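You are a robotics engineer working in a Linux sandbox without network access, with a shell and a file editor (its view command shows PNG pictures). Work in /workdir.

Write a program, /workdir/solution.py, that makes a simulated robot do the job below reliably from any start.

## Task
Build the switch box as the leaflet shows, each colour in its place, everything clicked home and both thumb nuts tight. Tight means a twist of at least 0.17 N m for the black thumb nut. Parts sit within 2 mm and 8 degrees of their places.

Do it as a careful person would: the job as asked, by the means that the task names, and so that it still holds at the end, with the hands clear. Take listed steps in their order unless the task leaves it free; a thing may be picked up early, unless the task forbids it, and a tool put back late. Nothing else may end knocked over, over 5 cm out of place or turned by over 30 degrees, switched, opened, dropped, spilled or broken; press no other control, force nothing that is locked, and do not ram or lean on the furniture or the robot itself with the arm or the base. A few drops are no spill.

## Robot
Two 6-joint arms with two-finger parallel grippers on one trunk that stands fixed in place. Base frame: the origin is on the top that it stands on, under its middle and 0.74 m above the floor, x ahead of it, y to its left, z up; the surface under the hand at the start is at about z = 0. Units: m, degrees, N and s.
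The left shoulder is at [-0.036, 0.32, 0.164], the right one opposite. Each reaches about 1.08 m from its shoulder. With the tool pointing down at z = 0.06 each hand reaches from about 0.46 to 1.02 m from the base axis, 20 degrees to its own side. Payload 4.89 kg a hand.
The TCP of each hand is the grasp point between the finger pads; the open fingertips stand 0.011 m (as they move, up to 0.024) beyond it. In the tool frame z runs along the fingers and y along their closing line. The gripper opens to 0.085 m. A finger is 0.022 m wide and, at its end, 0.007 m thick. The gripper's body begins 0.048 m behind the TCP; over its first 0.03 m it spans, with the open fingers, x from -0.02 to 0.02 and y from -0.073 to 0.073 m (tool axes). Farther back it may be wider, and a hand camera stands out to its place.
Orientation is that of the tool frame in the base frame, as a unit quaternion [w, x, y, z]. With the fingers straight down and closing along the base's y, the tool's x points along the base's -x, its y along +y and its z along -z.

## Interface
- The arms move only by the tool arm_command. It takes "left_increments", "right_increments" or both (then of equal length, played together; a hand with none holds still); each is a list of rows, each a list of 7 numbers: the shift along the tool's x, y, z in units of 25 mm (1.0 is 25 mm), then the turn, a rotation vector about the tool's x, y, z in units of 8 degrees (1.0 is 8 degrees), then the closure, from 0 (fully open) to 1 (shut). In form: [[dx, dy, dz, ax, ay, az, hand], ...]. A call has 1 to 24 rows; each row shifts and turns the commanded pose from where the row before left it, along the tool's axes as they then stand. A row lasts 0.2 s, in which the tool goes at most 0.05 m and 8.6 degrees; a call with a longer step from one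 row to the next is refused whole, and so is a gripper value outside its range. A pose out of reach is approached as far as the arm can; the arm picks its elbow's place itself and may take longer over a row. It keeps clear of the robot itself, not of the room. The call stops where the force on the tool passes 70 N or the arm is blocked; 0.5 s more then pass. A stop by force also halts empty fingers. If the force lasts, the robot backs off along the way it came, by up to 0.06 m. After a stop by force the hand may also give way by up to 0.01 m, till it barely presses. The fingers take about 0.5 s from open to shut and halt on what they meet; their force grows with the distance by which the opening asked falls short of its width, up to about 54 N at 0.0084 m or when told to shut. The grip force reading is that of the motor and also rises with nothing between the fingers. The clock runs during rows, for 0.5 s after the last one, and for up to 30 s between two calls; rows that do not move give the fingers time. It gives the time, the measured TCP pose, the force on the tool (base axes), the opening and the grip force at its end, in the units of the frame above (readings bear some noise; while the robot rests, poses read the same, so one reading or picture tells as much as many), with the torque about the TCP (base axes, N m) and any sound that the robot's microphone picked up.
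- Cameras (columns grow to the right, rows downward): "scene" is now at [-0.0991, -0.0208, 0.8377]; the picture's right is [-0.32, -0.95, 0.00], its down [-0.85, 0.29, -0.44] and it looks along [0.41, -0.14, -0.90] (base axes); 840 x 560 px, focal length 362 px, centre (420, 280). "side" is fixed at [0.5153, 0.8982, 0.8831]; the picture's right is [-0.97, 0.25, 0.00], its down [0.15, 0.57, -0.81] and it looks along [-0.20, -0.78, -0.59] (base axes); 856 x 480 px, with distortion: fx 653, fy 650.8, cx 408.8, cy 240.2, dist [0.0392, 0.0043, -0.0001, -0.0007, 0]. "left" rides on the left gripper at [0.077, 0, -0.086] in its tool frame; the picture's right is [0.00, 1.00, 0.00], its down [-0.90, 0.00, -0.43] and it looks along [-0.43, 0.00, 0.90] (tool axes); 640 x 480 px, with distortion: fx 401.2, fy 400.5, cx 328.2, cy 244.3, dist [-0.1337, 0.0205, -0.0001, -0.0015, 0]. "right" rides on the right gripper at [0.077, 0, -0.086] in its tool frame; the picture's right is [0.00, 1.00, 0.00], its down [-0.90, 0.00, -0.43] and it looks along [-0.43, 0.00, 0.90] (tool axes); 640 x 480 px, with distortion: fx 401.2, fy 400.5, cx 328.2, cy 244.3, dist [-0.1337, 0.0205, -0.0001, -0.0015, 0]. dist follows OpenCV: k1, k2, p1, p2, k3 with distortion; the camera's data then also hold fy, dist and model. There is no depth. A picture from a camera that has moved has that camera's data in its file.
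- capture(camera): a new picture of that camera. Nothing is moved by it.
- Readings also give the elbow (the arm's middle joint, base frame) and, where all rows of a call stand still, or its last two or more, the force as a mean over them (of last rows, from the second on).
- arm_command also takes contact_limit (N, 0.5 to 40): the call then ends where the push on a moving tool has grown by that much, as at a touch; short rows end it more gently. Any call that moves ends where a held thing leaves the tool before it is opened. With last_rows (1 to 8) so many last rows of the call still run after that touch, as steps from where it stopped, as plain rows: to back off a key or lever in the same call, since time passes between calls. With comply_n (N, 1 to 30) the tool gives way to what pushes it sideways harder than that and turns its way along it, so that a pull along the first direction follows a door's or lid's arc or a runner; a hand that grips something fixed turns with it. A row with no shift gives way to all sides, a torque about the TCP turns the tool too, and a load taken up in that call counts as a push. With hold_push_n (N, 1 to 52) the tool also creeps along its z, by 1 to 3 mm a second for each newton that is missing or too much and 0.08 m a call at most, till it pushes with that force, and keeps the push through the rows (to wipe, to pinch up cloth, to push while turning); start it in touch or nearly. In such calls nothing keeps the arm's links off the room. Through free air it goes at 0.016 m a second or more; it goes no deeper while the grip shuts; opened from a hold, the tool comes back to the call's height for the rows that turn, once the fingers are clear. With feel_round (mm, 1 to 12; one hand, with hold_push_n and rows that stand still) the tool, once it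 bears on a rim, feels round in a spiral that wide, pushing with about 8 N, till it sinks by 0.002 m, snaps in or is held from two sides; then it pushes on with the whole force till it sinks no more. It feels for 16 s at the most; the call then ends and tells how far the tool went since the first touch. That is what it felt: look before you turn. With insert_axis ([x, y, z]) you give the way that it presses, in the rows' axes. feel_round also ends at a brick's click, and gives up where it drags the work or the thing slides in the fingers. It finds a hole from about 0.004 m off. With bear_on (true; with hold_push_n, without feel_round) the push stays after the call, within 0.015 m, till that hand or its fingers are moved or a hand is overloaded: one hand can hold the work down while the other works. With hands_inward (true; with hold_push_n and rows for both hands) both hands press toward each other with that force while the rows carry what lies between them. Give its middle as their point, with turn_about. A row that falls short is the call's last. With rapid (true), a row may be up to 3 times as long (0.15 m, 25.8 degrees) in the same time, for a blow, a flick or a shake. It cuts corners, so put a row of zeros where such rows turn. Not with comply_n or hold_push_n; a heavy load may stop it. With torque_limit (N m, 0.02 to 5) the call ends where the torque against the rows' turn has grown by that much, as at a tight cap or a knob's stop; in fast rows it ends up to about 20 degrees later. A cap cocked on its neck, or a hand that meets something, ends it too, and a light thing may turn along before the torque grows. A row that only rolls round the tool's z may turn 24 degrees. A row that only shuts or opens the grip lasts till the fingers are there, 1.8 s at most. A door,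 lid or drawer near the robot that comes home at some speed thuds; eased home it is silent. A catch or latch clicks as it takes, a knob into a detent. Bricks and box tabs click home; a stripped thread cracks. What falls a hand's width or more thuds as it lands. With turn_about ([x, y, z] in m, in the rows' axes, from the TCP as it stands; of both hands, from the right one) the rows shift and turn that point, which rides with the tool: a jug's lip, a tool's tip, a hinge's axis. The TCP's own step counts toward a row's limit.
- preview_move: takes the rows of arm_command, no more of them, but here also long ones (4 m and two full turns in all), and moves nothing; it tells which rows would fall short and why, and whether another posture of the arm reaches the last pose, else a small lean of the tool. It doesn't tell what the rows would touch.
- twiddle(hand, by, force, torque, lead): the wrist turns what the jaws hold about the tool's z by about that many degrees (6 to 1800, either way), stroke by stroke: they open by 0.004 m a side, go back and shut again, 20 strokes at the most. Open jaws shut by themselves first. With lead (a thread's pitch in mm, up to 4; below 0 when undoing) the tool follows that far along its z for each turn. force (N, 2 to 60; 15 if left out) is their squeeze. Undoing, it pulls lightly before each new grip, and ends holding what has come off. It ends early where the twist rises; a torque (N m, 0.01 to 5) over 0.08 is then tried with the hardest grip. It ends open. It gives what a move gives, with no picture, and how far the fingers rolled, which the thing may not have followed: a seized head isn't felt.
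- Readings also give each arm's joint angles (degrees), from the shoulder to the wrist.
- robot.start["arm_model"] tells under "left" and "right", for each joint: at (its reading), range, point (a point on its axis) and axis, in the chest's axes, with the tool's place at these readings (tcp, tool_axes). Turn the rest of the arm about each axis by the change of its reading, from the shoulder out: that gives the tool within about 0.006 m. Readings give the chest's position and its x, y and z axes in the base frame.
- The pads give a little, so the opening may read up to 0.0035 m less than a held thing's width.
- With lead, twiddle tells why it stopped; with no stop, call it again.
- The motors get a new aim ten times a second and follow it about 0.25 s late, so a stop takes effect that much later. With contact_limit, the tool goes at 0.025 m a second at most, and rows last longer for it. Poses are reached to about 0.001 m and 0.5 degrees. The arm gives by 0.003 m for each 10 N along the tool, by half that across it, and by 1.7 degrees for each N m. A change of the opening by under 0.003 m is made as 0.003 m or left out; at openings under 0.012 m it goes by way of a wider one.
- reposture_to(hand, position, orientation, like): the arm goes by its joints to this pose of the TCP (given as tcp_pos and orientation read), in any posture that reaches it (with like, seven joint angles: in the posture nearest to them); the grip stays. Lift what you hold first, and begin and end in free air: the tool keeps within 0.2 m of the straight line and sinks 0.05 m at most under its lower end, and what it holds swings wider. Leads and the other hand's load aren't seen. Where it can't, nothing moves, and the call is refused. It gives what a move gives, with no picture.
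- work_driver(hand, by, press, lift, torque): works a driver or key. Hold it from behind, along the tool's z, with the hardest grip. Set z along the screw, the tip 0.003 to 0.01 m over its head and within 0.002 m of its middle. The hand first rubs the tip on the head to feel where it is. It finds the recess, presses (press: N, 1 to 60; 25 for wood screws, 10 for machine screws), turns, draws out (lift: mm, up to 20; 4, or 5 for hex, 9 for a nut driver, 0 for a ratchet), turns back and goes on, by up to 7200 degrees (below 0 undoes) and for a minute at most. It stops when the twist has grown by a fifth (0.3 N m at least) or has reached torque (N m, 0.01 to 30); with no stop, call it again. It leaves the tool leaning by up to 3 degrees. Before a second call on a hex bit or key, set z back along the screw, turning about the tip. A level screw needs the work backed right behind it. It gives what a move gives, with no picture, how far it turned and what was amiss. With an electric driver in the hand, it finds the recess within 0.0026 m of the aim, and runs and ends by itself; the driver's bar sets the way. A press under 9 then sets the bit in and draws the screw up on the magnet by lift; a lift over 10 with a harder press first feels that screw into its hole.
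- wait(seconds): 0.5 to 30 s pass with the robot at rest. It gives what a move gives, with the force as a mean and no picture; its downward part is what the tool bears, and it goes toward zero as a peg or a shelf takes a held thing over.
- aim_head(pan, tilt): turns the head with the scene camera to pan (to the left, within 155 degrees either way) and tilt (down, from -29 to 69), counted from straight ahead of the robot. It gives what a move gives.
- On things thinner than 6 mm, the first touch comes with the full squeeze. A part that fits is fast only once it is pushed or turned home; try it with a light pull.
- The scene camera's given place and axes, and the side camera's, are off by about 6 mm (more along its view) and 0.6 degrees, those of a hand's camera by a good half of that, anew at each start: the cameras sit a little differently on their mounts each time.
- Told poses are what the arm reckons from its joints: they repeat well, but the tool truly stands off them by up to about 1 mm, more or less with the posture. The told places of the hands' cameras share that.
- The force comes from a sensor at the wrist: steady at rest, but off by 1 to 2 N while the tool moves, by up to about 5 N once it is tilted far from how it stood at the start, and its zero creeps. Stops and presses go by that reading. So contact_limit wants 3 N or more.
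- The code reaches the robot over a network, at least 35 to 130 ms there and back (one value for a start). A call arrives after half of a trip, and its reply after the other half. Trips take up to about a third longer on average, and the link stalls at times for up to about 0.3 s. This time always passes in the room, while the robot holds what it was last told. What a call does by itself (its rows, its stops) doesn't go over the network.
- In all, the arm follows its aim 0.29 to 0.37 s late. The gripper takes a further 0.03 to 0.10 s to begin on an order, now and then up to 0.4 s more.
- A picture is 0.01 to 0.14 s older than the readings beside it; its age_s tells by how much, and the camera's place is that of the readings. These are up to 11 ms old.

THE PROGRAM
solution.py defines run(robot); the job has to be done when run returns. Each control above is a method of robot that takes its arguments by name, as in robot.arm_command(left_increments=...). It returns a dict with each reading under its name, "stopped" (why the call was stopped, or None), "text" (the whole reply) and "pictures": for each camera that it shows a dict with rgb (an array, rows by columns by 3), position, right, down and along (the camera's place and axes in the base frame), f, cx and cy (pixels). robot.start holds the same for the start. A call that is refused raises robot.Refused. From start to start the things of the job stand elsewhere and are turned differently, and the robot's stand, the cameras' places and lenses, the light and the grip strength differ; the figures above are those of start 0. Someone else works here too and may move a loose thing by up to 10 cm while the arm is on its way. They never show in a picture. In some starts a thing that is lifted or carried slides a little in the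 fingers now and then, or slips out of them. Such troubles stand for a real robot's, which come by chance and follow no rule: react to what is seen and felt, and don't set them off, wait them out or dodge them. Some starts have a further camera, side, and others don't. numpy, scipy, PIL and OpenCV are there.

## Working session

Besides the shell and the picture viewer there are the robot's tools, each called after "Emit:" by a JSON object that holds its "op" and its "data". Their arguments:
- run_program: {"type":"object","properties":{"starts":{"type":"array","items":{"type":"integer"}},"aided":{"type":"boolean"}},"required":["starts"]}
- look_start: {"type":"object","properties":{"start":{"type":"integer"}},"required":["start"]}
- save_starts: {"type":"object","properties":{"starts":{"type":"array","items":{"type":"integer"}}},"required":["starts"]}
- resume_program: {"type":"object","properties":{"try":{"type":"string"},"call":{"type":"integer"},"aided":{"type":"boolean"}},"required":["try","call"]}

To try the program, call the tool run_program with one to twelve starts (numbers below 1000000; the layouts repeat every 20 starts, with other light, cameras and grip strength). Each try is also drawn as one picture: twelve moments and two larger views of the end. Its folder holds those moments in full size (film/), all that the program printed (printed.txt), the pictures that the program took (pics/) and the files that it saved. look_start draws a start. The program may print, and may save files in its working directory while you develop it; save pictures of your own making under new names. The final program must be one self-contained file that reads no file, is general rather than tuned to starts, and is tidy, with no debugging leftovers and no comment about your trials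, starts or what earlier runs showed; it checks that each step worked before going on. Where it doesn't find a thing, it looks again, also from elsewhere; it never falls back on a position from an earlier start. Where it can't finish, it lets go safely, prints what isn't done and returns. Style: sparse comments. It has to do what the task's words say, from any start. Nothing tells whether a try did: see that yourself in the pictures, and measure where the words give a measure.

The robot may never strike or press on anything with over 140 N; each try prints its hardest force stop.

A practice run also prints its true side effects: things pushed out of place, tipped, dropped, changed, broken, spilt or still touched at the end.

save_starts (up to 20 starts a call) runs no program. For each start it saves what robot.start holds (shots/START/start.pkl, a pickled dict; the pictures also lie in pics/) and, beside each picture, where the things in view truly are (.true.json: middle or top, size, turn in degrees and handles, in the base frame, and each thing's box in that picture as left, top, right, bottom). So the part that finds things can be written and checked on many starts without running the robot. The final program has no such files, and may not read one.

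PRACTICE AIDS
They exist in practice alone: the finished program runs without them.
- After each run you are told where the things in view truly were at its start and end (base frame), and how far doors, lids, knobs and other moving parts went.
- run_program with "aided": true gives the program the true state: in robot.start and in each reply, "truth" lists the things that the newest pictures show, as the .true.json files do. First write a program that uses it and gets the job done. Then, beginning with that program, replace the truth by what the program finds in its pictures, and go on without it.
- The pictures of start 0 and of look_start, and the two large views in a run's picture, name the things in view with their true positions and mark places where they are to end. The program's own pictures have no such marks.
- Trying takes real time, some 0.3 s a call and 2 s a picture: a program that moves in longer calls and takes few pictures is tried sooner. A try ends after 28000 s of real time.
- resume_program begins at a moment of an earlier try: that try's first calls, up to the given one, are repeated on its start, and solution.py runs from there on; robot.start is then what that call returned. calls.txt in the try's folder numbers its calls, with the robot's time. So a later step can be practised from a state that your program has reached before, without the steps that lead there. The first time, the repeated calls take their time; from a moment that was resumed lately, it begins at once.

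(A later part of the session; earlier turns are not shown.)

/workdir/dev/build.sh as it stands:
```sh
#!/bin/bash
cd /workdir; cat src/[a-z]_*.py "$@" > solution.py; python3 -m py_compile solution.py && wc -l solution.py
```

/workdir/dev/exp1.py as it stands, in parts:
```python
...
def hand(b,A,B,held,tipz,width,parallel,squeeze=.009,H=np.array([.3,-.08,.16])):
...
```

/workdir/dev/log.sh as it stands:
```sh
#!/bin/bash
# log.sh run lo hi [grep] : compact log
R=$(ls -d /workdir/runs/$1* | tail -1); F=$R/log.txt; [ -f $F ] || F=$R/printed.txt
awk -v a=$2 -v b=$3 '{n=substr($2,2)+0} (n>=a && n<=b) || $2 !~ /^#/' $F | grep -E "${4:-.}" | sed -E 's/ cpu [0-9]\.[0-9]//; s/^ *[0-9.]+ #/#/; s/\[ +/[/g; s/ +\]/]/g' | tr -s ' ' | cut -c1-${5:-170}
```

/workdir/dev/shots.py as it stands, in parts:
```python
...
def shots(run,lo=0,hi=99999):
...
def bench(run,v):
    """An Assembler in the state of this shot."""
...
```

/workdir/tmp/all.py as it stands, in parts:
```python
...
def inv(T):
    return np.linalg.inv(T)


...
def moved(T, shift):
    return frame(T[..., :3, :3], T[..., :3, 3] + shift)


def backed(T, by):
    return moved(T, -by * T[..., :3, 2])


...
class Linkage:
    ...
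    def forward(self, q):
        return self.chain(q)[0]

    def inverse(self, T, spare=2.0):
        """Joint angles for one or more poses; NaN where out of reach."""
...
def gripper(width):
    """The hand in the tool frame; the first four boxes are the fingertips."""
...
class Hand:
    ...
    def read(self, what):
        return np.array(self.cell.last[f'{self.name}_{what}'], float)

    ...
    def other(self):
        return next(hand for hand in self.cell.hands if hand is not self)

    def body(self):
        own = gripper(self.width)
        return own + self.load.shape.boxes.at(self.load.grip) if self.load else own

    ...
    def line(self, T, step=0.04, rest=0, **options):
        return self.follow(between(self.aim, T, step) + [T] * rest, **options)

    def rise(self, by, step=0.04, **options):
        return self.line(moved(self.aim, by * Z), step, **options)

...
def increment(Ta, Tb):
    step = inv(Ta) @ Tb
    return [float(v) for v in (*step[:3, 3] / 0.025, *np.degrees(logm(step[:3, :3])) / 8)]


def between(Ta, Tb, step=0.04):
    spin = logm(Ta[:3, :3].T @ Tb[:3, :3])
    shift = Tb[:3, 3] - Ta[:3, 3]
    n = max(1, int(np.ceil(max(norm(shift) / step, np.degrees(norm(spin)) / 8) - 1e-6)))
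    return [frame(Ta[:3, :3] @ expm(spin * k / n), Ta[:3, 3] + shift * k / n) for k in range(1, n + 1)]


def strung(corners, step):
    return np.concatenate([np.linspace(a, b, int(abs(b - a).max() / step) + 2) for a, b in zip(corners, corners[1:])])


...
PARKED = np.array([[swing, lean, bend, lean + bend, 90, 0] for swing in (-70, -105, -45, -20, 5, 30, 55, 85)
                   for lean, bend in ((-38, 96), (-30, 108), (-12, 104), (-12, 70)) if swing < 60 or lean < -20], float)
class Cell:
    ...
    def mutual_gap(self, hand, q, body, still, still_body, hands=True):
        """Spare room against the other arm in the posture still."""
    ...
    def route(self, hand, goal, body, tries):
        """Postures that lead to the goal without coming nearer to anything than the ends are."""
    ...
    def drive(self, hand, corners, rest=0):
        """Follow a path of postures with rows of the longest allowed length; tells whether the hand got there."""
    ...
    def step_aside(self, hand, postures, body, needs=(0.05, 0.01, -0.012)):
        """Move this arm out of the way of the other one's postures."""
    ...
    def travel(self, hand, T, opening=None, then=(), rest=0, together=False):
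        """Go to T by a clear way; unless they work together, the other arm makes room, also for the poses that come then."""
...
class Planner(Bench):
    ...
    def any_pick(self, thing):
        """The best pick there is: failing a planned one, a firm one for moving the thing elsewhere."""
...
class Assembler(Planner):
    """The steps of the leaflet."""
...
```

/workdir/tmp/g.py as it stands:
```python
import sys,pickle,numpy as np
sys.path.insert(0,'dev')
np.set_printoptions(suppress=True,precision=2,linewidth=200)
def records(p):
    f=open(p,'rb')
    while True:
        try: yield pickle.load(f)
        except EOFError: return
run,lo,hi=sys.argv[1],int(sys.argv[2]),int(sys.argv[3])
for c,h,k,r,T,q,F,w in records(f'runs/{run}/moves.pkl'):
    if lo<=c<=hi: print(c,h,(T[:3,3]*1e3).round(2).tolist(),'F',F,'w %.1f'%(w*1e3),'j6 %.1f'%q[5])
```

```bash
cd /workdir; export OMP_NUM_THREADS=1 OPENBLAS_NUM_THREADS=1; cat > tmp/a.py <<'E'
exec(open('/workdir/dev/shots.py').read())
import time
for run,c,name in (('037_start97',735,'red lamp'),('037_start99',459,'meter')):
    v=shots(run,c,c)[-1]; b=bench(run,v); h=b.hands[0]; th=b.by[name]; p=b.any_pick(th); T=th.T@inv(p.grip); q=p.hand.linkage.inverse(np.array([T,backed(T,.05)]))
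    print(p.hand.name,q[0],'other',h.other.joints)
    g=[b.mutual_gap(p.hand,q,gripper(p.opening),s,gripper(.05)).min() for s in PARKED]
    print(' '.join('%d/%d/%d:%d'%(*s[:3],x*1e3) for s,x in zip(PARKED,g)))
    print('right:',b.hands[1].linkage.inverse(T),b.hands[1].linkage.base, b.hands[1].linkage.limits[0], b.hands[1].linkage.offset)
E
python3 tmp/a.py; dev/log.sh 037_start99 452 465 '' 150; python3 tmp/g.py 037_start99 452 458 | cut -c1-200
```

```text
left [63.66 59.24 50.14 76.3  57.57 39.45] other [  54.9  -12.3   70.5   58.2   90.  -118.3]
-70/-38/96:-84 -70/-30/108:-84 -70/-12/104:-84 -70/-12/70:-84 -105/-38/96:-42 -105/-30/108:-25 -105/-12/104:-25 -105/-12/70:-25 -45/-38/96:-87 -45/-30/108:-87 -45/-12/104:-87 -45/-12/70:-87 -20/-38/96:-51 -20/-30/108:-51 -20/-12/104:-51 -20/-12/70:-51 5/-38/96:-14 5/-30/108:-14 5/-12/104:-38 5/-12/70:-14 30/-38/96:-4 30/-30/108:-4 30/-12/104:-58 30/-12/70:-4 55/-38/96:-4 55/-30/108:-4 55/-12/104:-87 55/-12/70:-4 85/-38/96:-4 85/-30/108:-4
right: [-21.89 -14.12 156.19  97.32  95.34  -5.36] [ 0.06 -0.42  0.16] [-170.  170.] 0.13403556
left [ 70.6   47.3   68.65 115.94  90.02 155.88] other [ 30.  -11.9  69.8  57.7  89.9   7.4]
-70/-38/96:-118 -70/-30/108:-119 -70/-12/104:-119 -70/-12/70:-119 -105/-38/96:-92 -105/-30/108:-93 -105/-12/104:-76 -105/-12/70:-76 -45/-38/96:-94 -45/-30/108:-94 -45/-12/104:-94 -45/-12/70:-94 -20/-38/96:-59 -20/-30/108:-59 -20/-12/104:-59 -20/-12/70:-59 5/-38/96:-20 5/-30/108:-24 5/-12/104:-20 5/-12/70:-20 30/-38/96:-1 30/-30/108:-45 30/-12/104:-18 30/-12/70:-1 55/-38/96:0 55/-30/108:0 55/-12/104:-80 55/-12/70:0 85/-38/96:0 85/-30/108:0
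right: [nan nan nan nan nan nan] [ 0.06 -0.42  0.16] [-170.  170.] 0.13403556
#452 ===== meter [189. -346. 10.]
#452 any_pick meter -> pick left w28.9 o39.9 tilt0 p[0. 0. 21.4]
#455 spot mmeter 0.49
#455 any_pick meter -> pick left w28.9 o39.9 tilt0 p[0. 0. 21.4]
#459 confirm True merit 0.50 0.50 change [0.2 -0.1 0.2] at [187.9 -346.1 10.7] low 0.0 up [-0.01 -0. 1.]
#464 pick_up meter TROUBLE the grip missed
#464 SETBACK meter the grip missed
452 right [298.9, -59.1, 147.7] F [ 0.7 -0.8 -0.4] w 34.1 j6 7.1
453 right [290.8, -132.0, 545.5] F [ 0.2 -0.7  0.1] w 34.1 j6 7.4
454 left [221.2, -305.1, 128.9] F [0.8 0.6 1.1] w 84.7 j6 115.0
456 right [290.9, -132.0, 545.5] F [ 0.5 -1.   0.2] w 34.1 j6 7.4
457 left [186.8, -345.0, 85.5] F [0.3 0.2 0.1] w 40.0 j6 155.8
458 left [187.0, -345.0, 85.6] F [0.1 0.  0.2] w 40.0 j6 155.8
```

```bash
cd /workdir; cat > dev/x_guard.py <<'E'


def run(robot):
    b=Assembler(robot); np.set_printoptions(suppress=True,precision=1,linewidth=200); L,R=b.hands
    for h in b.hands:
        x,_,z=h.aim[:3,3]; h.rise(max(.33-z,0)); h.line(moved(h.aim,min(.52-x,0)*X))
    for target in ([70.6,47.3,68.65,115.94,90.02,155.88],[63.66,59.24,50.14,76.3,57.57,39.45]):
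        T=L.linkage.forward(np.array(target))
        for still in ([30,-12,70,58,90,0],[55,-12,70,58,90,0],[85,-38,96,58,90,0]):
            still=np.array(still,float)
            b.step_aside(L,strung([R.joints,still],8),R.body())
            if c:=b.route(R,still,R.body(),100): b.drive(R,c)
            try: b.travel(L,moved(backed(T,.06),.05*Z),.04,together=True)
            except Trouble as e: print(e); continue
            poses=[L.aim,backed(T,.06),*between(backed(T,.06),T,.006)]
            r=robot.preview_move(left_increments=[increment(a,c)+[.5] for a,c in zip(poses,poses[1:])])
            q=L.linkage.inverse(np.array(poses[1:]))
            print(R.joints,(b.mutual_gap(L,q,L.body(),R.joints,R.body())*1e3).round(),[k for k in r if k not in robot.start],r['text'][:420])
E
dev/build.sh dev/x_guard.py
```

```text
2152 solution.py
```

Emit:
{"op": "run_program", "data": {"starts": [99]}}

```text
start 99: the program ran to its end; ended at 72 s after 30 calls; force stops 0; side effects: none; picture: runs/038_start99/film.png
truly, at the start (base frame, m): steel chassis middle [0.305, 0.04, 0.036], turned -90.0 degrees; grey cover middle [0.319, 0.251, 0.028], turned 158.0 degrees; brown blade fuse middle [0.376, 0.132, 0.002], turned -40.0 degrees; red blade fuse middle [0.207, -0.274, 0.002], turned 90.0 degrees; blue blade fuse middle [0.444, -0.276, 0.002], turned -80.0 degrees; yellow blade fuse middle [0.467, -0.23, 0.002], turned -72.0 degrees; plug-in relay middle [0.363, -0.396, 0.008], turned -44.0 degrees; black thumb nut middle [0.422, -0.341, 0.008], turned 4.0 degrees; black thumb nut middle [0.409, -0.101, 0.008], turned 8.0 degrees; panel voltmeter middle [0.188, -0.346, 0.011], turned -95.0 degrees; red rocker switch middle [0.413,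 0.033, 0.007], turned 173.0 degrees; green rocker switch middle [0.462, 0.1, 0.007], turned 134.0 degrees; yellow rocker switch middle [0.374, -0.028, 0.007], turned 115.0 degrees; blue rocker switch middle [0.163, -0.205, 0.007], turned 98.0 degrees; red pilot lamp middle [0.267, -0.36, 0.006], turned -69.0 degrees; green pilot lamp middle [0.428, -0.169, 0.006], turned 168.0 degrees
truly, at the end (base frame, m): steel chassis middle [0.305, 0.04, 0.036], turned -90.0 degrees; grey cover middle [0.319, 0.251, 0.028], turned 158.0 degrees; brown blade fuse middle [0.376, 0.132, 0.002], turned -40.0 degrees; red blade fuse middle [0.207, -0.274, 0.002], turned 90.0 degrees; blue blade fuse middle [0.444, -0.276, 0.002], turned -80.0 degrees; yellow blade fuse middle [0.467, -0.23, 0.002], turned -72.0 degrees; plug-in relay middle [0.363, -0.396, 0.008], turned -44.0 degrees; black thumb nut middle [0.422, -0.341, 0.008], turned 4.0 degrees; black thumb nut middle [0.409, -0.101, 0.008], turned 8.0 degrees; panel voltmeter middle [0.188, -0.346, 0.011], turned -95.0 degrees; red rocker switch middle [0.413, 0.033, 0.007], turned 173.0 degrees; green rocker switch middle [0.462, 0.1, 0.007], turned 134.0 degrees; yellow rocker switch middle [0.374, -0.028, 0.007], turned 115.0 degrees; blue rocker switch middle [0.163, -0.205, 0.007], turned 98.0 degrees; red pilot lamp middle [0.267, -0.36, 0.006], turned -69.0 degrees; green pilot lamp middle [0.428, -0.169, 0.006], turned 168.0 degrees
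[ 30.1 -11.7  69.7  57.7  90.1   0. ] [-2. -1. -1. -1. -1. -2. -2. -2. -1.  0. -1.] ['left hand would fall short'] left hand would fall short: row 10, 11 (row 10: the arm would meet the robot's body; short by 0.004 m and 0.0 degrees; no clear posture reaches the last pose from here; it does with the tool turned by [-15.0, 1.0, 0.0] degrees about the base axes)
[ 55.  -11.9  70.   58.1  89.9   0. ] [-2. -1. -1. -0. -1. -2. -2. -2. -1.  0. -1.] ['left hand would fall short'] left hand would fall short: row 10, 11 (row 10: the arm would meet the robot's body; short by 0.004 m and 0.0 degrees; no clear posture reaches the last pose from here; it does with the tool turned by [-15.0, 1.0, 0.0] degrees about the base axes)
[ 84.6 -37.9  95.9  57.9  89.9  -0.3] [-2. -1. -1. -0. -1. -2. -2. -2. -1.  0. -1.] ['left hand would fall short'] left hand would fall short: row 10, 11 (row 10: the arm would meet the robot's body; short by 0.005 m and 0.0 degrees; no clear posture reaches the last pose from here; it does with the tool turned by [-15.0, 1.0, 0.0] degrees about the base axes)
[ 30.  -12.   70.   58.2  90.    0. ] [ 18.  15.  12.   8.   4.   1.  -3.  -6.  -9. -11. -13.] ['left hand would fall short'] left hand would fall short: row 5, 6, 7, 8, 9, 10, 11 (row 5: the arm would meet the robot's body; short by 0.006 m and 0.0 degrees; no clear posture reaches the last pose from here)
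[ 54.8 -11.9  69.9  58.1  89.7   0. ] [ 18.  15.  12.   8.   4.   1.  -3.  -6.  -9. -11. -13.] ['left hand would fall short'] left hand would fall short: row 5, 6, 7, 8, 9, 10, 11 (row 5: the arm would meet the robot's body; short by 0.006 m and 0.0 degrees; no clear posture reaches the last pose from here)
[ 84.7 -38.   96.   58.1  89.9  -0.3] [ 18.  15.  12.   8.   4.   1.  -3.  -6.  -9. -11. -13.] ['left hand would fall short'] left hand would fall short: row 5, 6, 7, 8, 9, 10, 11 (row 5: the arm would meet the robot's body; short by 0.006 m and 0.0 degrees; no clear posture reaches the last pose from here)
```

```bash
cd /workdir; wc -l src/*.py; cat src/a_core.py src/b_kin.py
```

```text
   180 src/a_core.py
   109 src/b_kin.py
   101 src/c_shapes.py
   165 src/d_view.py
   262 src/e_find.py
   328 src/f_hand.py
   252 src/g_bench.py
   265 src/h_grasp.py
   472 src/i_job.py
  2134 total
import collections
import functools
import itertools

import cv2
import numpy as np
from scipy import fft, ndimage
from scipy.spatial import ConvexHull
from scipy.spatial.transform import Rotation

X, Y, Z = np.eye(3)
MM = 0.001
DOWN = np.diag([-1.0, 1.0, -1.0])


class Trouble(Exception):
    """A step did not work; it may be tried again."""


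# ---------------------------------------------------------------- geometry

def unit(v):
    v = np.asarray(v, float)
    return v / np.maximum(np.linalg.norm(v, axis=-1, keepdims=True), 1e-12)


def norm(v):
    return np.linalg.norm(v, axis=-1)


def cross(a, b):
    a, b = np.asarray(a, float), np.asarray(b, float)
    return a[..., [1, 2, 0]] * b[..., [2, 0, 1]] - a[..., [2, 0, 1]] * b[..., [1, 2, 0]]


def dot(a, b):
    return (a * b).sum(-1)


def expm(v):
    return cv2.Rodrigues(np.asarray(v, float))[0]


def logm(R):
    return Rotation.from_matrix(R).as_rotvec()


def turn(axis, deg):
    return expm(unit(axis) * np.radians(deg))


def angle(Ra, Rb):
    return np.degrees(np.arccos(np.clip(((Ra * Rb).sum((-1, -2)) - 1) / 2, -1, 1)))


def frame(R=np.eye(3), p=(0, 0, 0)):
    T = np.zeros((*np.broadcast_shapes(np.shape(R)[:-2], np.shape(p)[:-1]), 4, 4))
    T[..., :3, :3], T[..., :3, 3], T[..., 3, 3] = R, p, 1
    return T


def inv(T):
    return np.linalg.inv(T)


def apply(T, points):
    return np.asarray(points, float) @ T[:3, :3].T + T[:3, 3]


def moved(T, shift):
    return frame(T[..., :3, :3], T[..., :3, 3] + shift)


def backed(T, by):
    return moved(T, -by * T[..., :3, 2])


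def axes(y, z):
    z = unit(z)
    x = unit(cross(y, z))
    return np.stack([x, cross(z, x), z + 0 * x], -1)


def slant(a, b):
    return np.degrees(np.arccos(np.clip(dot(a, b), -1, 1)))


def heading(T):
    return np.degrees(np.arctan2(T[1, 0], T[0, 0]))


def flat(x, y, yaw, z=0.0):
    return frame(turn(Z, yaw), (x, y, z))


class Boxes:
    """Oriented boxes: centres, axes (as columns) and half sizes."""

    def __init__(self, c=(), R=(), h=()):
        self.c = np.reshape(c, (-1, 3))
        self.R = np.reshape(R, (-1, 3, 3))
        self.h = np.reshape(h, (-1, 3))

    @staticmethod
    def spans(rows):
        """From rows of x0, x1, y0, y1, z0, z1 in millimetres."""
        r = np.reshape(rows, (-1, 3, 2)) * MM
        return Boxes(r.mean(2), np.tile(np.eye(3), (len(r), 1, 1)), abs(r[..., 1] - r[..., 0]) / 2)

    def __add__(self, other):
        return Boxes(np.r_[self.c, other.c], np.r_[self.R, other.R], np.r_[self.h, other.h])

    def __getitem__(self, which):
        return Boxes(self.c[which], self.R[which], self.h[which])

    def __len__(self):
        return len(self.c)

    def at(self, T):
        """Copies at one or more poses, pose by pose."""
        T = np.reshape(T, (-1, 4, 4))
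        c = np.einsum('tij,bj->tbi', T[:, :3, :3], self.c) + T[:, None, :3, 3]
        return Boxes(c, T[:, None, :3, :3] @ self.R, np.tile(self.h, (len(T), 1)))

    def grown(self, by):
        return Boxes(self.c, self.R, self.h + by)

    def widened(self, by):
        return self.grown(by * (abs(self.R[:, 2]) < 0.9))

    def reach(self):
        return np.einsum('bij,bj->bi', abs(self.R), self.h)

    def corners(self):
        signs = np.array(list(itertools.product((-1, 1), repeat=3)))
        return self.c[:, None] + np.einsum('bij,bkj->bki', self.R, signs * self.h[:, None])

    def distance(self, points):
        """From each point to the nearest box."""
        if not len(self):
            return np.ones(np.shape(points)[:-1])
        local = np.einsum('...bi,bij->...bj', np.asarray(points)[..., None, :] - self.c, self.R)
        over = abs(local) - self.h
        return (norm(np.maximum(over, 0)) + np.minimum(over.max(-1), 0)).min(-1)

    def hide(self, eye, points):
        """Which of the points lie behind a box, seen from the eye."""
        rays = np.reshape(points, (-1, 3)) - eye
        out = np.zeros(len(rays), bool)
        if len(rays):
            way, away = unit(rays.mean(0)), self.c - eye
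            cone = np.arccos(np.clip((unit(rays) @ way).min(), -1, 1)) + np.arcsin(np.minimum(norm(self.h) / norm(away), 1))
            for k in np.flatnonzero((unit(away) @ way > np.cos(np.minimum(cone, 3))) | (norm(self.h) > norm(away))):
                slope = self.R[k].T @ rays.T + 1e-12
                middle, half = (away[k] @ self.R[k])[:, None] / slope, self.h[k][:, None] / abs(slope)
                enter = (middle - half).max(0)
                out |= (enter < (middle + half).min(0)) & (enter < 1) & (enter > 0)
        return out.reshape(np.shape(points)[:-1])

    def gaps(self, other, cap=0.03):
        """For each box a lower bound of its distance to the others; below zero where they overlap."""
        out = np.full(len(self), cap)
        if not len(other) or not len(self):
            return out
        reach = self.reach() + cap
        other = other[((other.c + other.reach() > (self.c - reach).min(0)) & (other.c - other.reach() < (self.c + reach).max(0))).all(1)]
        near = abs(self.c[:, None] - other.c) < reach[:, None] + other.reach()
        i, j = np.nonzero(near.all(-1))
        A, B = self.R[i].transpose(0, 2, 1), other.R[j].transpose(0, 2, 1)
        mixed = cross(A[:, :, None], B[:, None]).reshape(-1, 9, 3)
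        ways = np.concatenate([A, B, unit(mixed)], 1)
        gap = (abs(ways @ (self.c[i] - other.c[j])[..., None]) - abs(ways @ self.R[i]) @ self.h[i][..., None]
               - abs(ways @ other.R[j]) @ other.h[j][..., None])[..., 0]
        gap[:, 6:][norm(mixed) < 1e-3] = -1
        np.minimum.at(out, i, gap.max(1))
        return out

    def room(self, poses, others, cap=0.03):
        """The smallest gap to the others at each of the poses."""
        return self.at(poses).gaps(others, cap).reshape(-1, len(self)).min(1)


# ---------------------------------------------------------------- arm and hand models

class Linkage:
    """Closed-form kinematics of one arm, in the posture family that it starts in."""

    def __init__(self, model, chest):
        joints = [0, 1, 3, 4, 5, 6]
        point = np.array(model['point'])[joints] + chest
        across = np.array(model['axis'])[1]
        self.limits = np.array(model['range'])[joints]
        self.base = point[0]
        self.side = np.sign(self.base[1])
        self.upper, self.fore = norm(cross(point[2:4] - point[1:3], across))
        self.offset = dot(point[4] - point[0], across)
        self.link = abs(dot(point[5] - point[4], np.array(model['axis'])[5]))
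        self.tool = norm(np.array(model['tcp']) + chest - point[4] - self.link * self.side * np.array(model['axis'])[5])

    def chain(self, q):
        """Tool pose, the joints' places and the axis across the arm's plane."""
        a = np.radians(q)
        u = np.stack([np.cos(a[..., 0]), -self.side * np.sin(a[..., 0]), 0 * a[..., 0]], -1)
        n = cross(Z, u)

        def way(lean):
            return np.sin(lean)[..., None] * u + np.cos(lean)[..., None] * Z

        elbow = self.base + self.upper * way(a[..., 1])
        wrist = elbow + self.fore * way(a[..., 1] + a[..., 2])
        e = way(a[..., 1] + a[..., 2] - a[..., 3] + np.pi / 2)
        centre = wrist + self.offset * n + self.link * e
        z = np.sin(a[..., 4:5]) * cross(n, e) - self.side * np.cos(a[..., 4:5]) * n
        x = -np.cos(a[..., 5:]) * e + self.side * np.sin(a[..., 5:]) * cross(z, e)
        return frame(np.stack([x, cross(z, x), z], -1), centre + self.tool * z), elbow, wrist, centre, n

    def forward(self, q):
        return self.chain(q)[0]

    def inverse(self, T, spare=2.0):
        """Joint angles for one or more poses; NaN where out of reach."""
        x, z = T[..., :3, 0], T[..., :3, 2]
        centre = T[..., :3, 3] - self.tool * z - self.base
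        with np.errstate(invalid='ignore'):
            yaw = np.arctan2(centre[..., 1], centre[..., 0]) - np.arcsin(self.offset / norm(centre[..., :2]))
            u = np.stack([np.cos(yaw), np.sin(yaw), 0 * yaw], -1)
            n = cross(Z, u)
            e = unit(cross(z, n))
            wrist = centre - self.link * e
            out, up = dot(wrist, u), wrist[..., 2]
            bend = np.arccos((out ** 2 + up ** 2 - self.upper ** 2 - self.fore ** 2) / (2 * self.upper * self.fore))
            lean = np.arctan2(out, up) - np.arctan2(self.fore * np.sin(bend), self.upper + self.fore * np.cos(bend))
            pitch = (lean + bend + np.pi / 2 - np.arctan2(dot(e, u), e[..., 2]) + 1.3) % (2 * np.pi) - 1.3
            roll = np.arctan2(self.side * dot(x, cross(z, e)), -dot(x, e))
            q = np.degrees(np.stack([-self.side * yaw, lean, bend, pitch, np.arccos(-self.side * dot(z, n)), roll], -1))
            good = ((q > self.limits[:, 0] + spare) & (q < self.limits[:, 1] - spare)).all(-1)
            good &= (q[..., 2] > 12) & (q[..., 2] < 157) & (abs(q[..., 4] - 90) < 72) & (dot(centre, u) > 0.04)
        return np.where(good[..., None], q, np.nan)

    def balls(self, q):
        """Spheres that cover the links; also their radii and the link of each."""
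        T, elbow, wrist, centre, n = self.chain(q)
        side = n * np.sign(self.offset)
        base = self.base + 0 * n
        corner = wrist + abs(self.offset) * side
        links = [(base * [1, 1, 0] + 0.02 * Z, base * [1, 1, 0] + 0.03 * Z, 0.078, 1),
                 (base * [1, 1, 0] + 0.07 * Z, base + 0.02 * Z, 0.073, 4),
                 (base + 0.04 * side, base + 0.15 * side, 0.068, 4),
                 (base + 0.138 * side, elbow + 0.138 * side, 0.056, 12),
                 (elbow, elbow + 0.15 * side, 0.077, 5),
                 (elbow + 0.007 * side, wrist + 0.007 * side, 0.047, 12),
                 (wrist - 0.01 * side, corner, 0.047, 5),
                 (corner, centre, 0.047, 4),
                 (centre - 0.015 * T[..., :3, 2], centre + 0.1 * T[..., :3, 2], 0.044, 5)]
        places = [a[..., None, :] + np.linspace(0, 1, k)[:, None] * (b - a)[..., None, :] for a, b, _, k in links]
        counts = [link[3] for link in links]
        return np.concatenate(places, -2), np.repeat([link[2] for link in links], counts), np.repeat(range(9), counts)


def tip(width):
    """How far the fingertips stand beyond the TCP."""
    return np.sqrt(0.05715 ** 2 - (width / 2 - 0.0057) ** 2) - 0.0326


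def strut(a, b, wide, thick):
    a, b = np.array([0, *a]) * MM, np.array([0, *b]) * MM
    return Boxes((a + b) / 2, axes(cross(b - a, X), b - a), (wide * MM, thick * MM, norm(b - a) / 2))


@functools.lru_cache(256)
def gripper(width):
    """The hand in the tool frame; the first four boxes are the fingertips."""
    h, t, s = width / 2 / MM, tip(width) / MM, width / 0.085
    out = Boxes.spans([[-11, 11, k * h, k * (h + 7), t - 38, t] for k in (-1, 1)]
                      + [[-8.5, 8.5, k * (h + 7), k * (h + 13.5), t - 44, t - 6] for k in (-1, 1)]
                      + [[-13.5, 13.5, k * (h + 1), k * (h + 26 + 5 * s), t - 60, t - 45] for k in (-1, 1)])
    for k in (-1, 1):
        out += strut((k * (h + 23 + 6 * s), t - 50), (k * (62 + 5 * s), -73 - 25 * s), 14, 7.5)
        out += strut((k * (h + 7), t - 52), (k * 13, -88), 19.5, 6)
    return out + Boxes.spans([[-20, 20, -30, 30, -62, -48], [-30, 30, -44, 44, -105, -62], [-38, 38, -38, 38, -150, -95],
                              [-56, -35, -18, 18, -127, -83], [36, 99, -19, 19, -122, -82]])


MOUNT = frame(turn(Y, -25.5) @ turn(Z, 90), (0.0769, 0, -0.0858))
TABLE = Boxes.spans([-100, 800, -1500, 1500, -100, 0])
BLANKET = TABLE.grown(0.025)
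MAST = (Boxes.spans([[-50, 50, -30, 30, 0, 45], [-30, 30, -50, 50, 0, 45], [-40, 40, -40, 40, 0, 75],
                     [-135, 70, -33, 33, 68, 104], [-200, -50, -70, 70, 760, 900]])
        + Boxes((-0.085, 0, 0.45), turn(Y, -11.5), (0.028, 0.025, 0.37)))
```

```bash
cd /workdir; cat src/f_hand.py
```

```text
# ---------------------------------------------------------------- moving

# How the arm gives under load: each joint in rad per N m, the tool in m per N.
JOINT_GIVE, ALONG_GIVE, ACROSS_GIVE = np.repeat([0.00025, 0.002], 3), 0.0003, 0.00015


class Hand:
    """One arm: its commanded pose, its grip and its camera."""

    def __init__(self, cell, name):
        start = cell.robot.start
        self.cell, self.name = cell, name
        self.linkage = Linkage(start['arm_model'][name], np.array(start['chest position']))
        self.aim = self.pose
        self.opening = min(self.width, 0.085)
        self.load, self.span, self.zero = None, 0.0, np.zeros(3)
        self.mount, self.mat = MOUNT, None

    def read(self, what):
        return np.array(self.cell.last[f'{self.name}_{what}'], float)

    @property
    def pose(self):
        return frame(Rotation.from_quat(np.roll(self.read('orientation'), -1)).as_matrix(), self.read('tcp_pos'))

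    @property
    def width(self):
        return float(self.read('grip_width'))

    @property
    def force(self):
        return self.read('wrist_force')

    @property
    def joints(self):
        return self.read('joint angles')[[0, 1, 3, 4, 5, 6]]

    @property
    def eye(self):
        return (self.pose @ self.mount)[:3, 3]

    @property
    def other(self):
        return next(hand for hand in self.cell.hands if hand is not self)

    def body(self):
        own = gripper(self.width)
        return own + self.load.shape.boxes.at(self.load.grip) if self.load else own

    def take(self, thing, T):
        """Count the thing at T as held by this hand."""
        self.other.load = None if self.other.load is thing else self.other.load
        self.load, self.span, thing.grip = thing, self.width, inv(self.pose) @ T

    def leave(self):
        """Count the load as standing where it is now."""
        if self.load:
            self.load.T, self.load.grip, self.load = self.pose @ self.load.grip, None, None

    def follow(self, poses, **options):
        """Play one row for each pose; returns why it was stopped, if it was."""
        closure = float(np.clip(1 - self.opening / 0.085, 0, 1))
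        for first in range(0, len(poses), 24):
            chain = [self.aim, *poses[first:first + 24]]
            rows = [increment(a, b) + [closure] for a, b in zip(chain, chain[1:])]
            stopped = self.cell.call('arm_command', **{self.name + '_increments': rows}, **options)
            self.aim = self.pose if stopped else chain[-1]
            for hand in self.cell.hands:
                if hand.load and hand.width < 0.0015:
                    hand.leave()
                    raise Trouble('it slipped out of the fingers')
            if stopped:
                return stopped
        return None

    def line(self, T, step=0.04, rest=0, **options):
        return self.follow(between(self.aim, T, step) + [T] * rest, **options)

    def rise(self, by, step=0.04, **options):
        return self.line(moved(self.aim, by * Z), step, **options)

    def rest(self, rows=2, **options):
        return self.follow([self.aim] * rows, **options)

    def settle(self, T, **options):
        """Go to T, counting from where the hand is measured to be."""
        self.aim = self.pose
        return self.line(T, **options)

    def push(self, change):
        """Shift the aim so that the force on the tool changes by so much while it is held in place."""
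        q, z = self.joints, self.pose[:3, 2]
        T = self.linkage.forward(q)
        levers = (self.linkage.forward(q + 0.01 * np.eye(6)) - T)[:, :3, 3] / np.radians(0.01)
        bent = self.linkage.forward(q - np.degrees(JOINT_GIVE * (levers @ change))) @ inv(T)
        return self.line(moved(bent @ self.aim, -ACROSS_GIVE * change - (ALONG_GIVE - ACROSS_GIVE) * (change @ z) * z), 0.002)

    def grip(self, opening):
        self.opening = opening
        self.rest(1)
        return self.width

    def screens(self, q, width):
        """The parts of the robot that may block this hand's camera."""
        out = gripper(width).grown(0.001).at(self.linkage.forward(q)) + gripper(self.other.width).at(self.other.pose) + MAST[3:]
        for hand, posture, links in ((self, q, 6), (self.other, self.other.joints, 9)):
            places, radii, link = hand.linkage.balls(posture)
            out += Boxes(places, np.tile(np.eye(3), (len(radii), 1, 1)), np.outer(radii, [0.85] * 3))[link < links]
        return out

    def picture(self):
        self.cell.call('capture', camera=self.name)
        view = View(self.cell.last['pictures'][self.name], self.pose @ self.mount)
        view.hand, view.tool, view.width = self, self.pose, self.width
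        own = gripper(self.width).grown(0.001).at(self.pose)
        view.screens = own + self.screens(self.joints, self.width)[len(own):]
        view.mat = view.mat if self.mat is None else self.mat
        return view

    def calibrate(self, views):
        """Find how the camera sits on its mount from the fingertips in its pictures."""
        sights = []
        for view in views:
            h, t = view.width / 2 / MM, tip(view.width) / MM
            knuckles = Boxes.spans([[-13, 8, k * (h + 0.6), k * (h + 20), t - 50, t - 36] for k in (-1, 1)])
            view.T = MOUNT
            sights.append((view, pads(view.width), np.eye(4), gripper(view.width)[4:].grown(-0.002) + knuckles))
        best = 0.0
        for shift in 0.0015 * np.r_[[0 * X], np.eye(3), -np.eye(3)]:
            T, share = fit(sights, frame(p=shift), (2.5, 2.5, 3.5, 0.35, 0.35, 0.35), 28, reaches=(3, 2.5, 2, 1.5, 1, 1, 1))
            if share > best:
                best, self.mount = share, inv(T) @ MOUNT
            if best > 0.75:
                break
        self.mat = mat_colour(views)
        for view in views:
            view.T, view.mat = view.tool @ self.mount, self.mat
        return best


def increment(Ta, Tb):
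    step = inv(Ta) @ Tb
    return [float(v) for v in (*step[:3, 3] / 0.025, *np.degrees(logm(step[:3, :3])) / 8)]


def between(Ta, Tb, step=0.04):
    spin = logm(Ta[:3, :3].T @ Tb[:3, :3])
    shift = Tb[:3, 3] - Ta[:3, 3]
    n = max(1, int(np.ceil(max(norm(shift) / step, np.degrees(norm(spin)) / 8) - 1e-6)))
    return [frame(Ta[:3, :3] @ expm(spin * k / n), Ta[:3, 3] + shift * k / n) for k in range(1, n + 1)]


def strung(corners, step):
    return np.concatenate([np.linspace(a, b, int(abs(b - a).max() / step) + 2) for a, b in zip(corners, corners[1:])])


def effort(q, start):
    return norm((q - start) * [1.5, 1.5, 1, 0.7, 0.7, 0.4])


PARKED = np.array([[swing, lean, bend, lean + bend, 90, 0] for swing in (-70, -105, -45, -20, 5, 30, 55, 85)
                   for lean, bend in ((-38, 96), (-30, 108), (-12, 104), (-12, 70)) if swing < 60 or lean < -20], float)


class Cell:
    """Both arms and what stands round them."""

    def __init__(self, robot):
        self.robot, self.last = robot, robot.start
        self.hands = [Hand(self, 'left'), Hand(self, 'right')]
        self.furniture = Boxes.spans([[400, 700, -900, 900, 0, 145], [480, 700, -400, 900, 0, 270], [660, 900, -1500, 1500, 0, 1500]])
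        self.things = []
        self.random = np.random.default_rng(1)
        self.snapped, self.setbacks = False, 0

    def call(self, name, **arguments):
        try:
            reply = getattr(self.robot, name)(**arguments)
        except self.robot.Refused as refusal:
            raise Trouble(f'{name} was refused: {refusal}') from None
        self.last = {**self.last, **reply}
        self.snapped |= any(word in line for line in reply['text'].splitlines() if line.startswith('heard') for word in ('snap', 'click'))
        return reply.get('stopped')

    def clutter(self, *skip):
        """The boxes of all things that are not in a hand."""
        return sum((t.shape.boxes.at(t.T) for t in self.things if t.T is not None and t.grip is None and t not in skip), Boxes())

    def obstacles(self, *skip):
        return self.furniture + self.clutter(*skip)

    def arm_gap(self, hand, q, body, room):
        """Spare room of the links and of the hand against the robot's own parts, for each posture."""
        places, radii, link = hand.linkage.balls(q)
        T = hand.linkage.forward(q)
        tall = room[room.c[:, 2] + room.reach()[:, 2] > 0.04] + BLANKET + MAST
        gap = (tall.distance(places[:, link > 2]) - radii[link > 2]).min(1) - 0.012
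        gap = np.minimum(gap, body.room(T, MAST) - 0.008)
        for near, far in ((link < 4, link > 5), (link == 5, link == 8)):
            apart = norm(places[:, near, None] - places[:, None, far]) - radii[near, None] - radii[far]
            gap = np.minimum(gap, apart.min((1, 2)) - 0.008)
        local = (places[:, link < 6] - T[:, None, :3, 3]) @ T[:, :3, :3]
        return np.minimum(gap, (body.distance(local) - radii[link < 6]).min(1) - 0.016)

    def mutual_gap(self, hand, q, body, still, still_body, hands=True):
        """Spare room against the other arm in the posture still."""
        places, radii, _ = hand.linkage.balls(q)
        theirs = hand.other.linkage.balls(still)[0]
        their_boxes = still_body.at(hand.other.linkage.forward(still))
        T = hand.linkage.forward(q)
        local = (theirs - T[:, None, :3, 3]) @ T[:, :3, :3]
        gap = (norm(places[:, :, None] - theirs) - radii[:, None] - radii).min((1, 2)) - 0.025
        gap = np.minimum(gap, (their_boxes.distance(places) - radii).min(1) - 0.015)
        gap = np.minimum(gap, (body.distance(local) - radii).min(1) - 0.015)
        return np.minimum(gap, body.room(T, their_boxes) - 0.012) if hands else gap

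    def free(self, hand, q, body, room, still=None):
        """Spare room for travelling through these postures."""
        gap = np.minimum(body.room(hand.linkage.forward(q), room + BLANKET) - 0.012, self.arm_gap(hand, q, body, room))
        return gap if still is None else np.minimum(gap, self.mutual_gap(hand, q, body, still, hand.other.body()))

    def route(self, hand, goal, body, tries):
        """Postures that lead to the goal without coming nearer to anything than the ends are."""
        start, room, still = hand.joints, self.obstacles(), hand.other.joints
        ends = np.minimum(self.free(hand, np.array([start, goal]), body, room, still), 0) - 0.001

        def passable(corners):
            for step in (12, 2):
                q = strung(corners, step)
                fade = [np.clip(1.5 - abs(q - end).max(1) / 10, 0, 1) for end in (start, goal)]
                if (self.free(hand, q, body, room, still) < np.minimum(ends[0] * fade[0], ends[1] * fade[1])).any():
                    return False
            return True

        def raised(q, up, back=0.0):
            return hand.linkage.inverse(moved(backed(hand.linkage.forward(q), back), up * Z))

        middle = (start + goal) / 2
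        for vias in ([], [raised(middle, 0.05)], [raised(start, 0, 0.05), raised(goal, 0, 0.05)], [raised(middle, 0.15)],
                     [raised(start, 0.08, 0.04), raised(goal, 0.08, 0.04)]):
            if np.isfinite(vias).all() and passable([start, *vias, goal]):
                return [*vias, goal]
        trees = [[start]], [[goal]]
        for k in range(tries):
            grown, other = trees[k % 2], trees[1 - k % 2]
            branch = grown[self.random.integers(len(grown))]
            q = raised(branch[-1] + self.random.normal(size=6) * [15, 15, 15, 15, 10, 25] - [0, 8, 0, 0, 0, 0], 0)
            if np.isfinite(q).all() and passable([branch[-1], q]):
                grown.append([*branch, q])
                nearest = min(other, key=lambda twig: effort(twig[-1], q))
                if passable([q, nearest[-1]]):
                    return [*grown[-1], *nearest[::-1]][::-1 if k % 2 else 1][1:]
        return None

    def drive(self, hand, corners, rest=0):
        """Follow a path of postures with rows of the longest allowed length; tells whether the hand got there."""
        path = hand.linkage.forward(strung([hand.joints, *corners], 0.25))
        rows, last = [], hand.aim
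        for before, now in zip(path, path[1:]):
            if norm(now[:3, 3] - last[:3, 3]) > 0.047 or angle(now[:3, :3], last[:3, :3]) > 8.3:
                rows.append(before)
                last = before
        hand.follow(rows + [path[-1]] * (1 + rest))
        if norm(hand.pose[:3, 3] - hand.aim[:3, 3]) > 0.002 or angle(hand.pose[:3, :3], hand.aim[:3, :3]) > 1:
            hand.rest()
            hand.aim = hand.pose
        arrived = norm(hand.pose[:3, 3] - path[-1, :3, 3]) < 0.005 and angle(hand.pose[:3, :3], path[-1, :3, :3]) < 2
        if not arrived:
            self.unwind(hand)
        return arrived

    def unwind(self, hand):
        """Take the roomiest posture close by, so that the robot's own guard lets the arm move again."""
        steps = self.random.normal(size=(200, 6)) * [2, 2, 2, 5, 5, 5]
        gaps = [self.free(hand, hand.joints + k * steps, hand.body(), self.obstacles(), hand.other.joints) for k in (0.25, 0.5, 1)]
        ends = hand.linkage.forward(hand.joints + steps)
        hand.line(ends[np.argmax(np.sum(gaps, 0) - np.isnan(hand.linkage.inverse(ends)[:, 0]))], 0.02, contact_limit=8)

    def step_aside(self, hand, postures, body, needs=(0.05, 0.01, -0.012)):
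        """Move this arm out of the way of the other one's postures."""
        start = hand.joints
        spots = sorted(PARKED + [0, 0, 0, 0, 0, np.clip(start[5], -150, 150)], key=lambda q: effort(q, start))
        gaps = np.array([self.mutual_gap(hand.other, postures, body, q, hand.body(), False) for q in spots])
        gaps = np.where(gaps > gaps.max(0) - 0.002, 1, gaps).min(1)
        for need in needs:
            for q in [q for q, gap in zip(spots, gaps) if gap > need][:3]:
                if corners := self.route(hand, q, hand.body(), 60):
                    return self.drive(hand, corners)
        return False

    def make_room(self, hand, postures, body):
        other = hand.other
        if self.mutual_gap(hand, postures, body, other.joints, other.body()).min() < 0.005:
            self.step_aside(other, postures, body)

    def travel(self, hand, T, opening=None, then=(), rest=0, together=False):
        """Go to T by a clear way; unless they work together, the other arm makes room, also for the poses that come then."""
        postures = hand.linkage.inverse(np.array([T, *then]))
        if not np.isfinite(postures).all():
            raise Trouble('out of reach')
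        body = hand.body() if opening is None else hand.body() + gripper(opening)
        if not together:
            self.make_room(hand, postures, body)
        for attempt in range(3):
            if corners := self.route(hand, postures[0], body, 160 if attempt or together else 6):
                hand.opening = hand.opening if opening is None else opening
                if self.drive(hand, corners, rest):
                    return
            elif not together:
                self.step_aside(hand.other, np.r_[strung([hand.joints, postures[0]], 8), postures], body, (0.05 + 0.07 * attempt, 0.01, -0.012))
        raise Trouble('no clear way')

    def draw_back(self, hand):
        """Leave close quarters along the fingers or straight up."""
        body, room, still = hand.body(), self.obstacles(), hand.other.joints
        if self.free(hand, hand.joints[None], body, room, still)[0] < 0:
            ways = np.array([backed(hand.pose, 0.05), moved(hand.pose, 0.05 * Z)])
            ways = ways[np.isfinite(hand.linkage.inverse(ways)[:, 0]) & (ways[:, 2, 3] > hand.pose[2, 3] - 0.02)]
            if len(ways):
                hand.line(ways[0], 0.01, contact_limit=12)

    def park(self):
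        for hand in self.hands:
            self.draw_back(hand)
        for hand in self.hands:
            self.step_aside(hand, hand.other.joints[None], hand.other.body())
```

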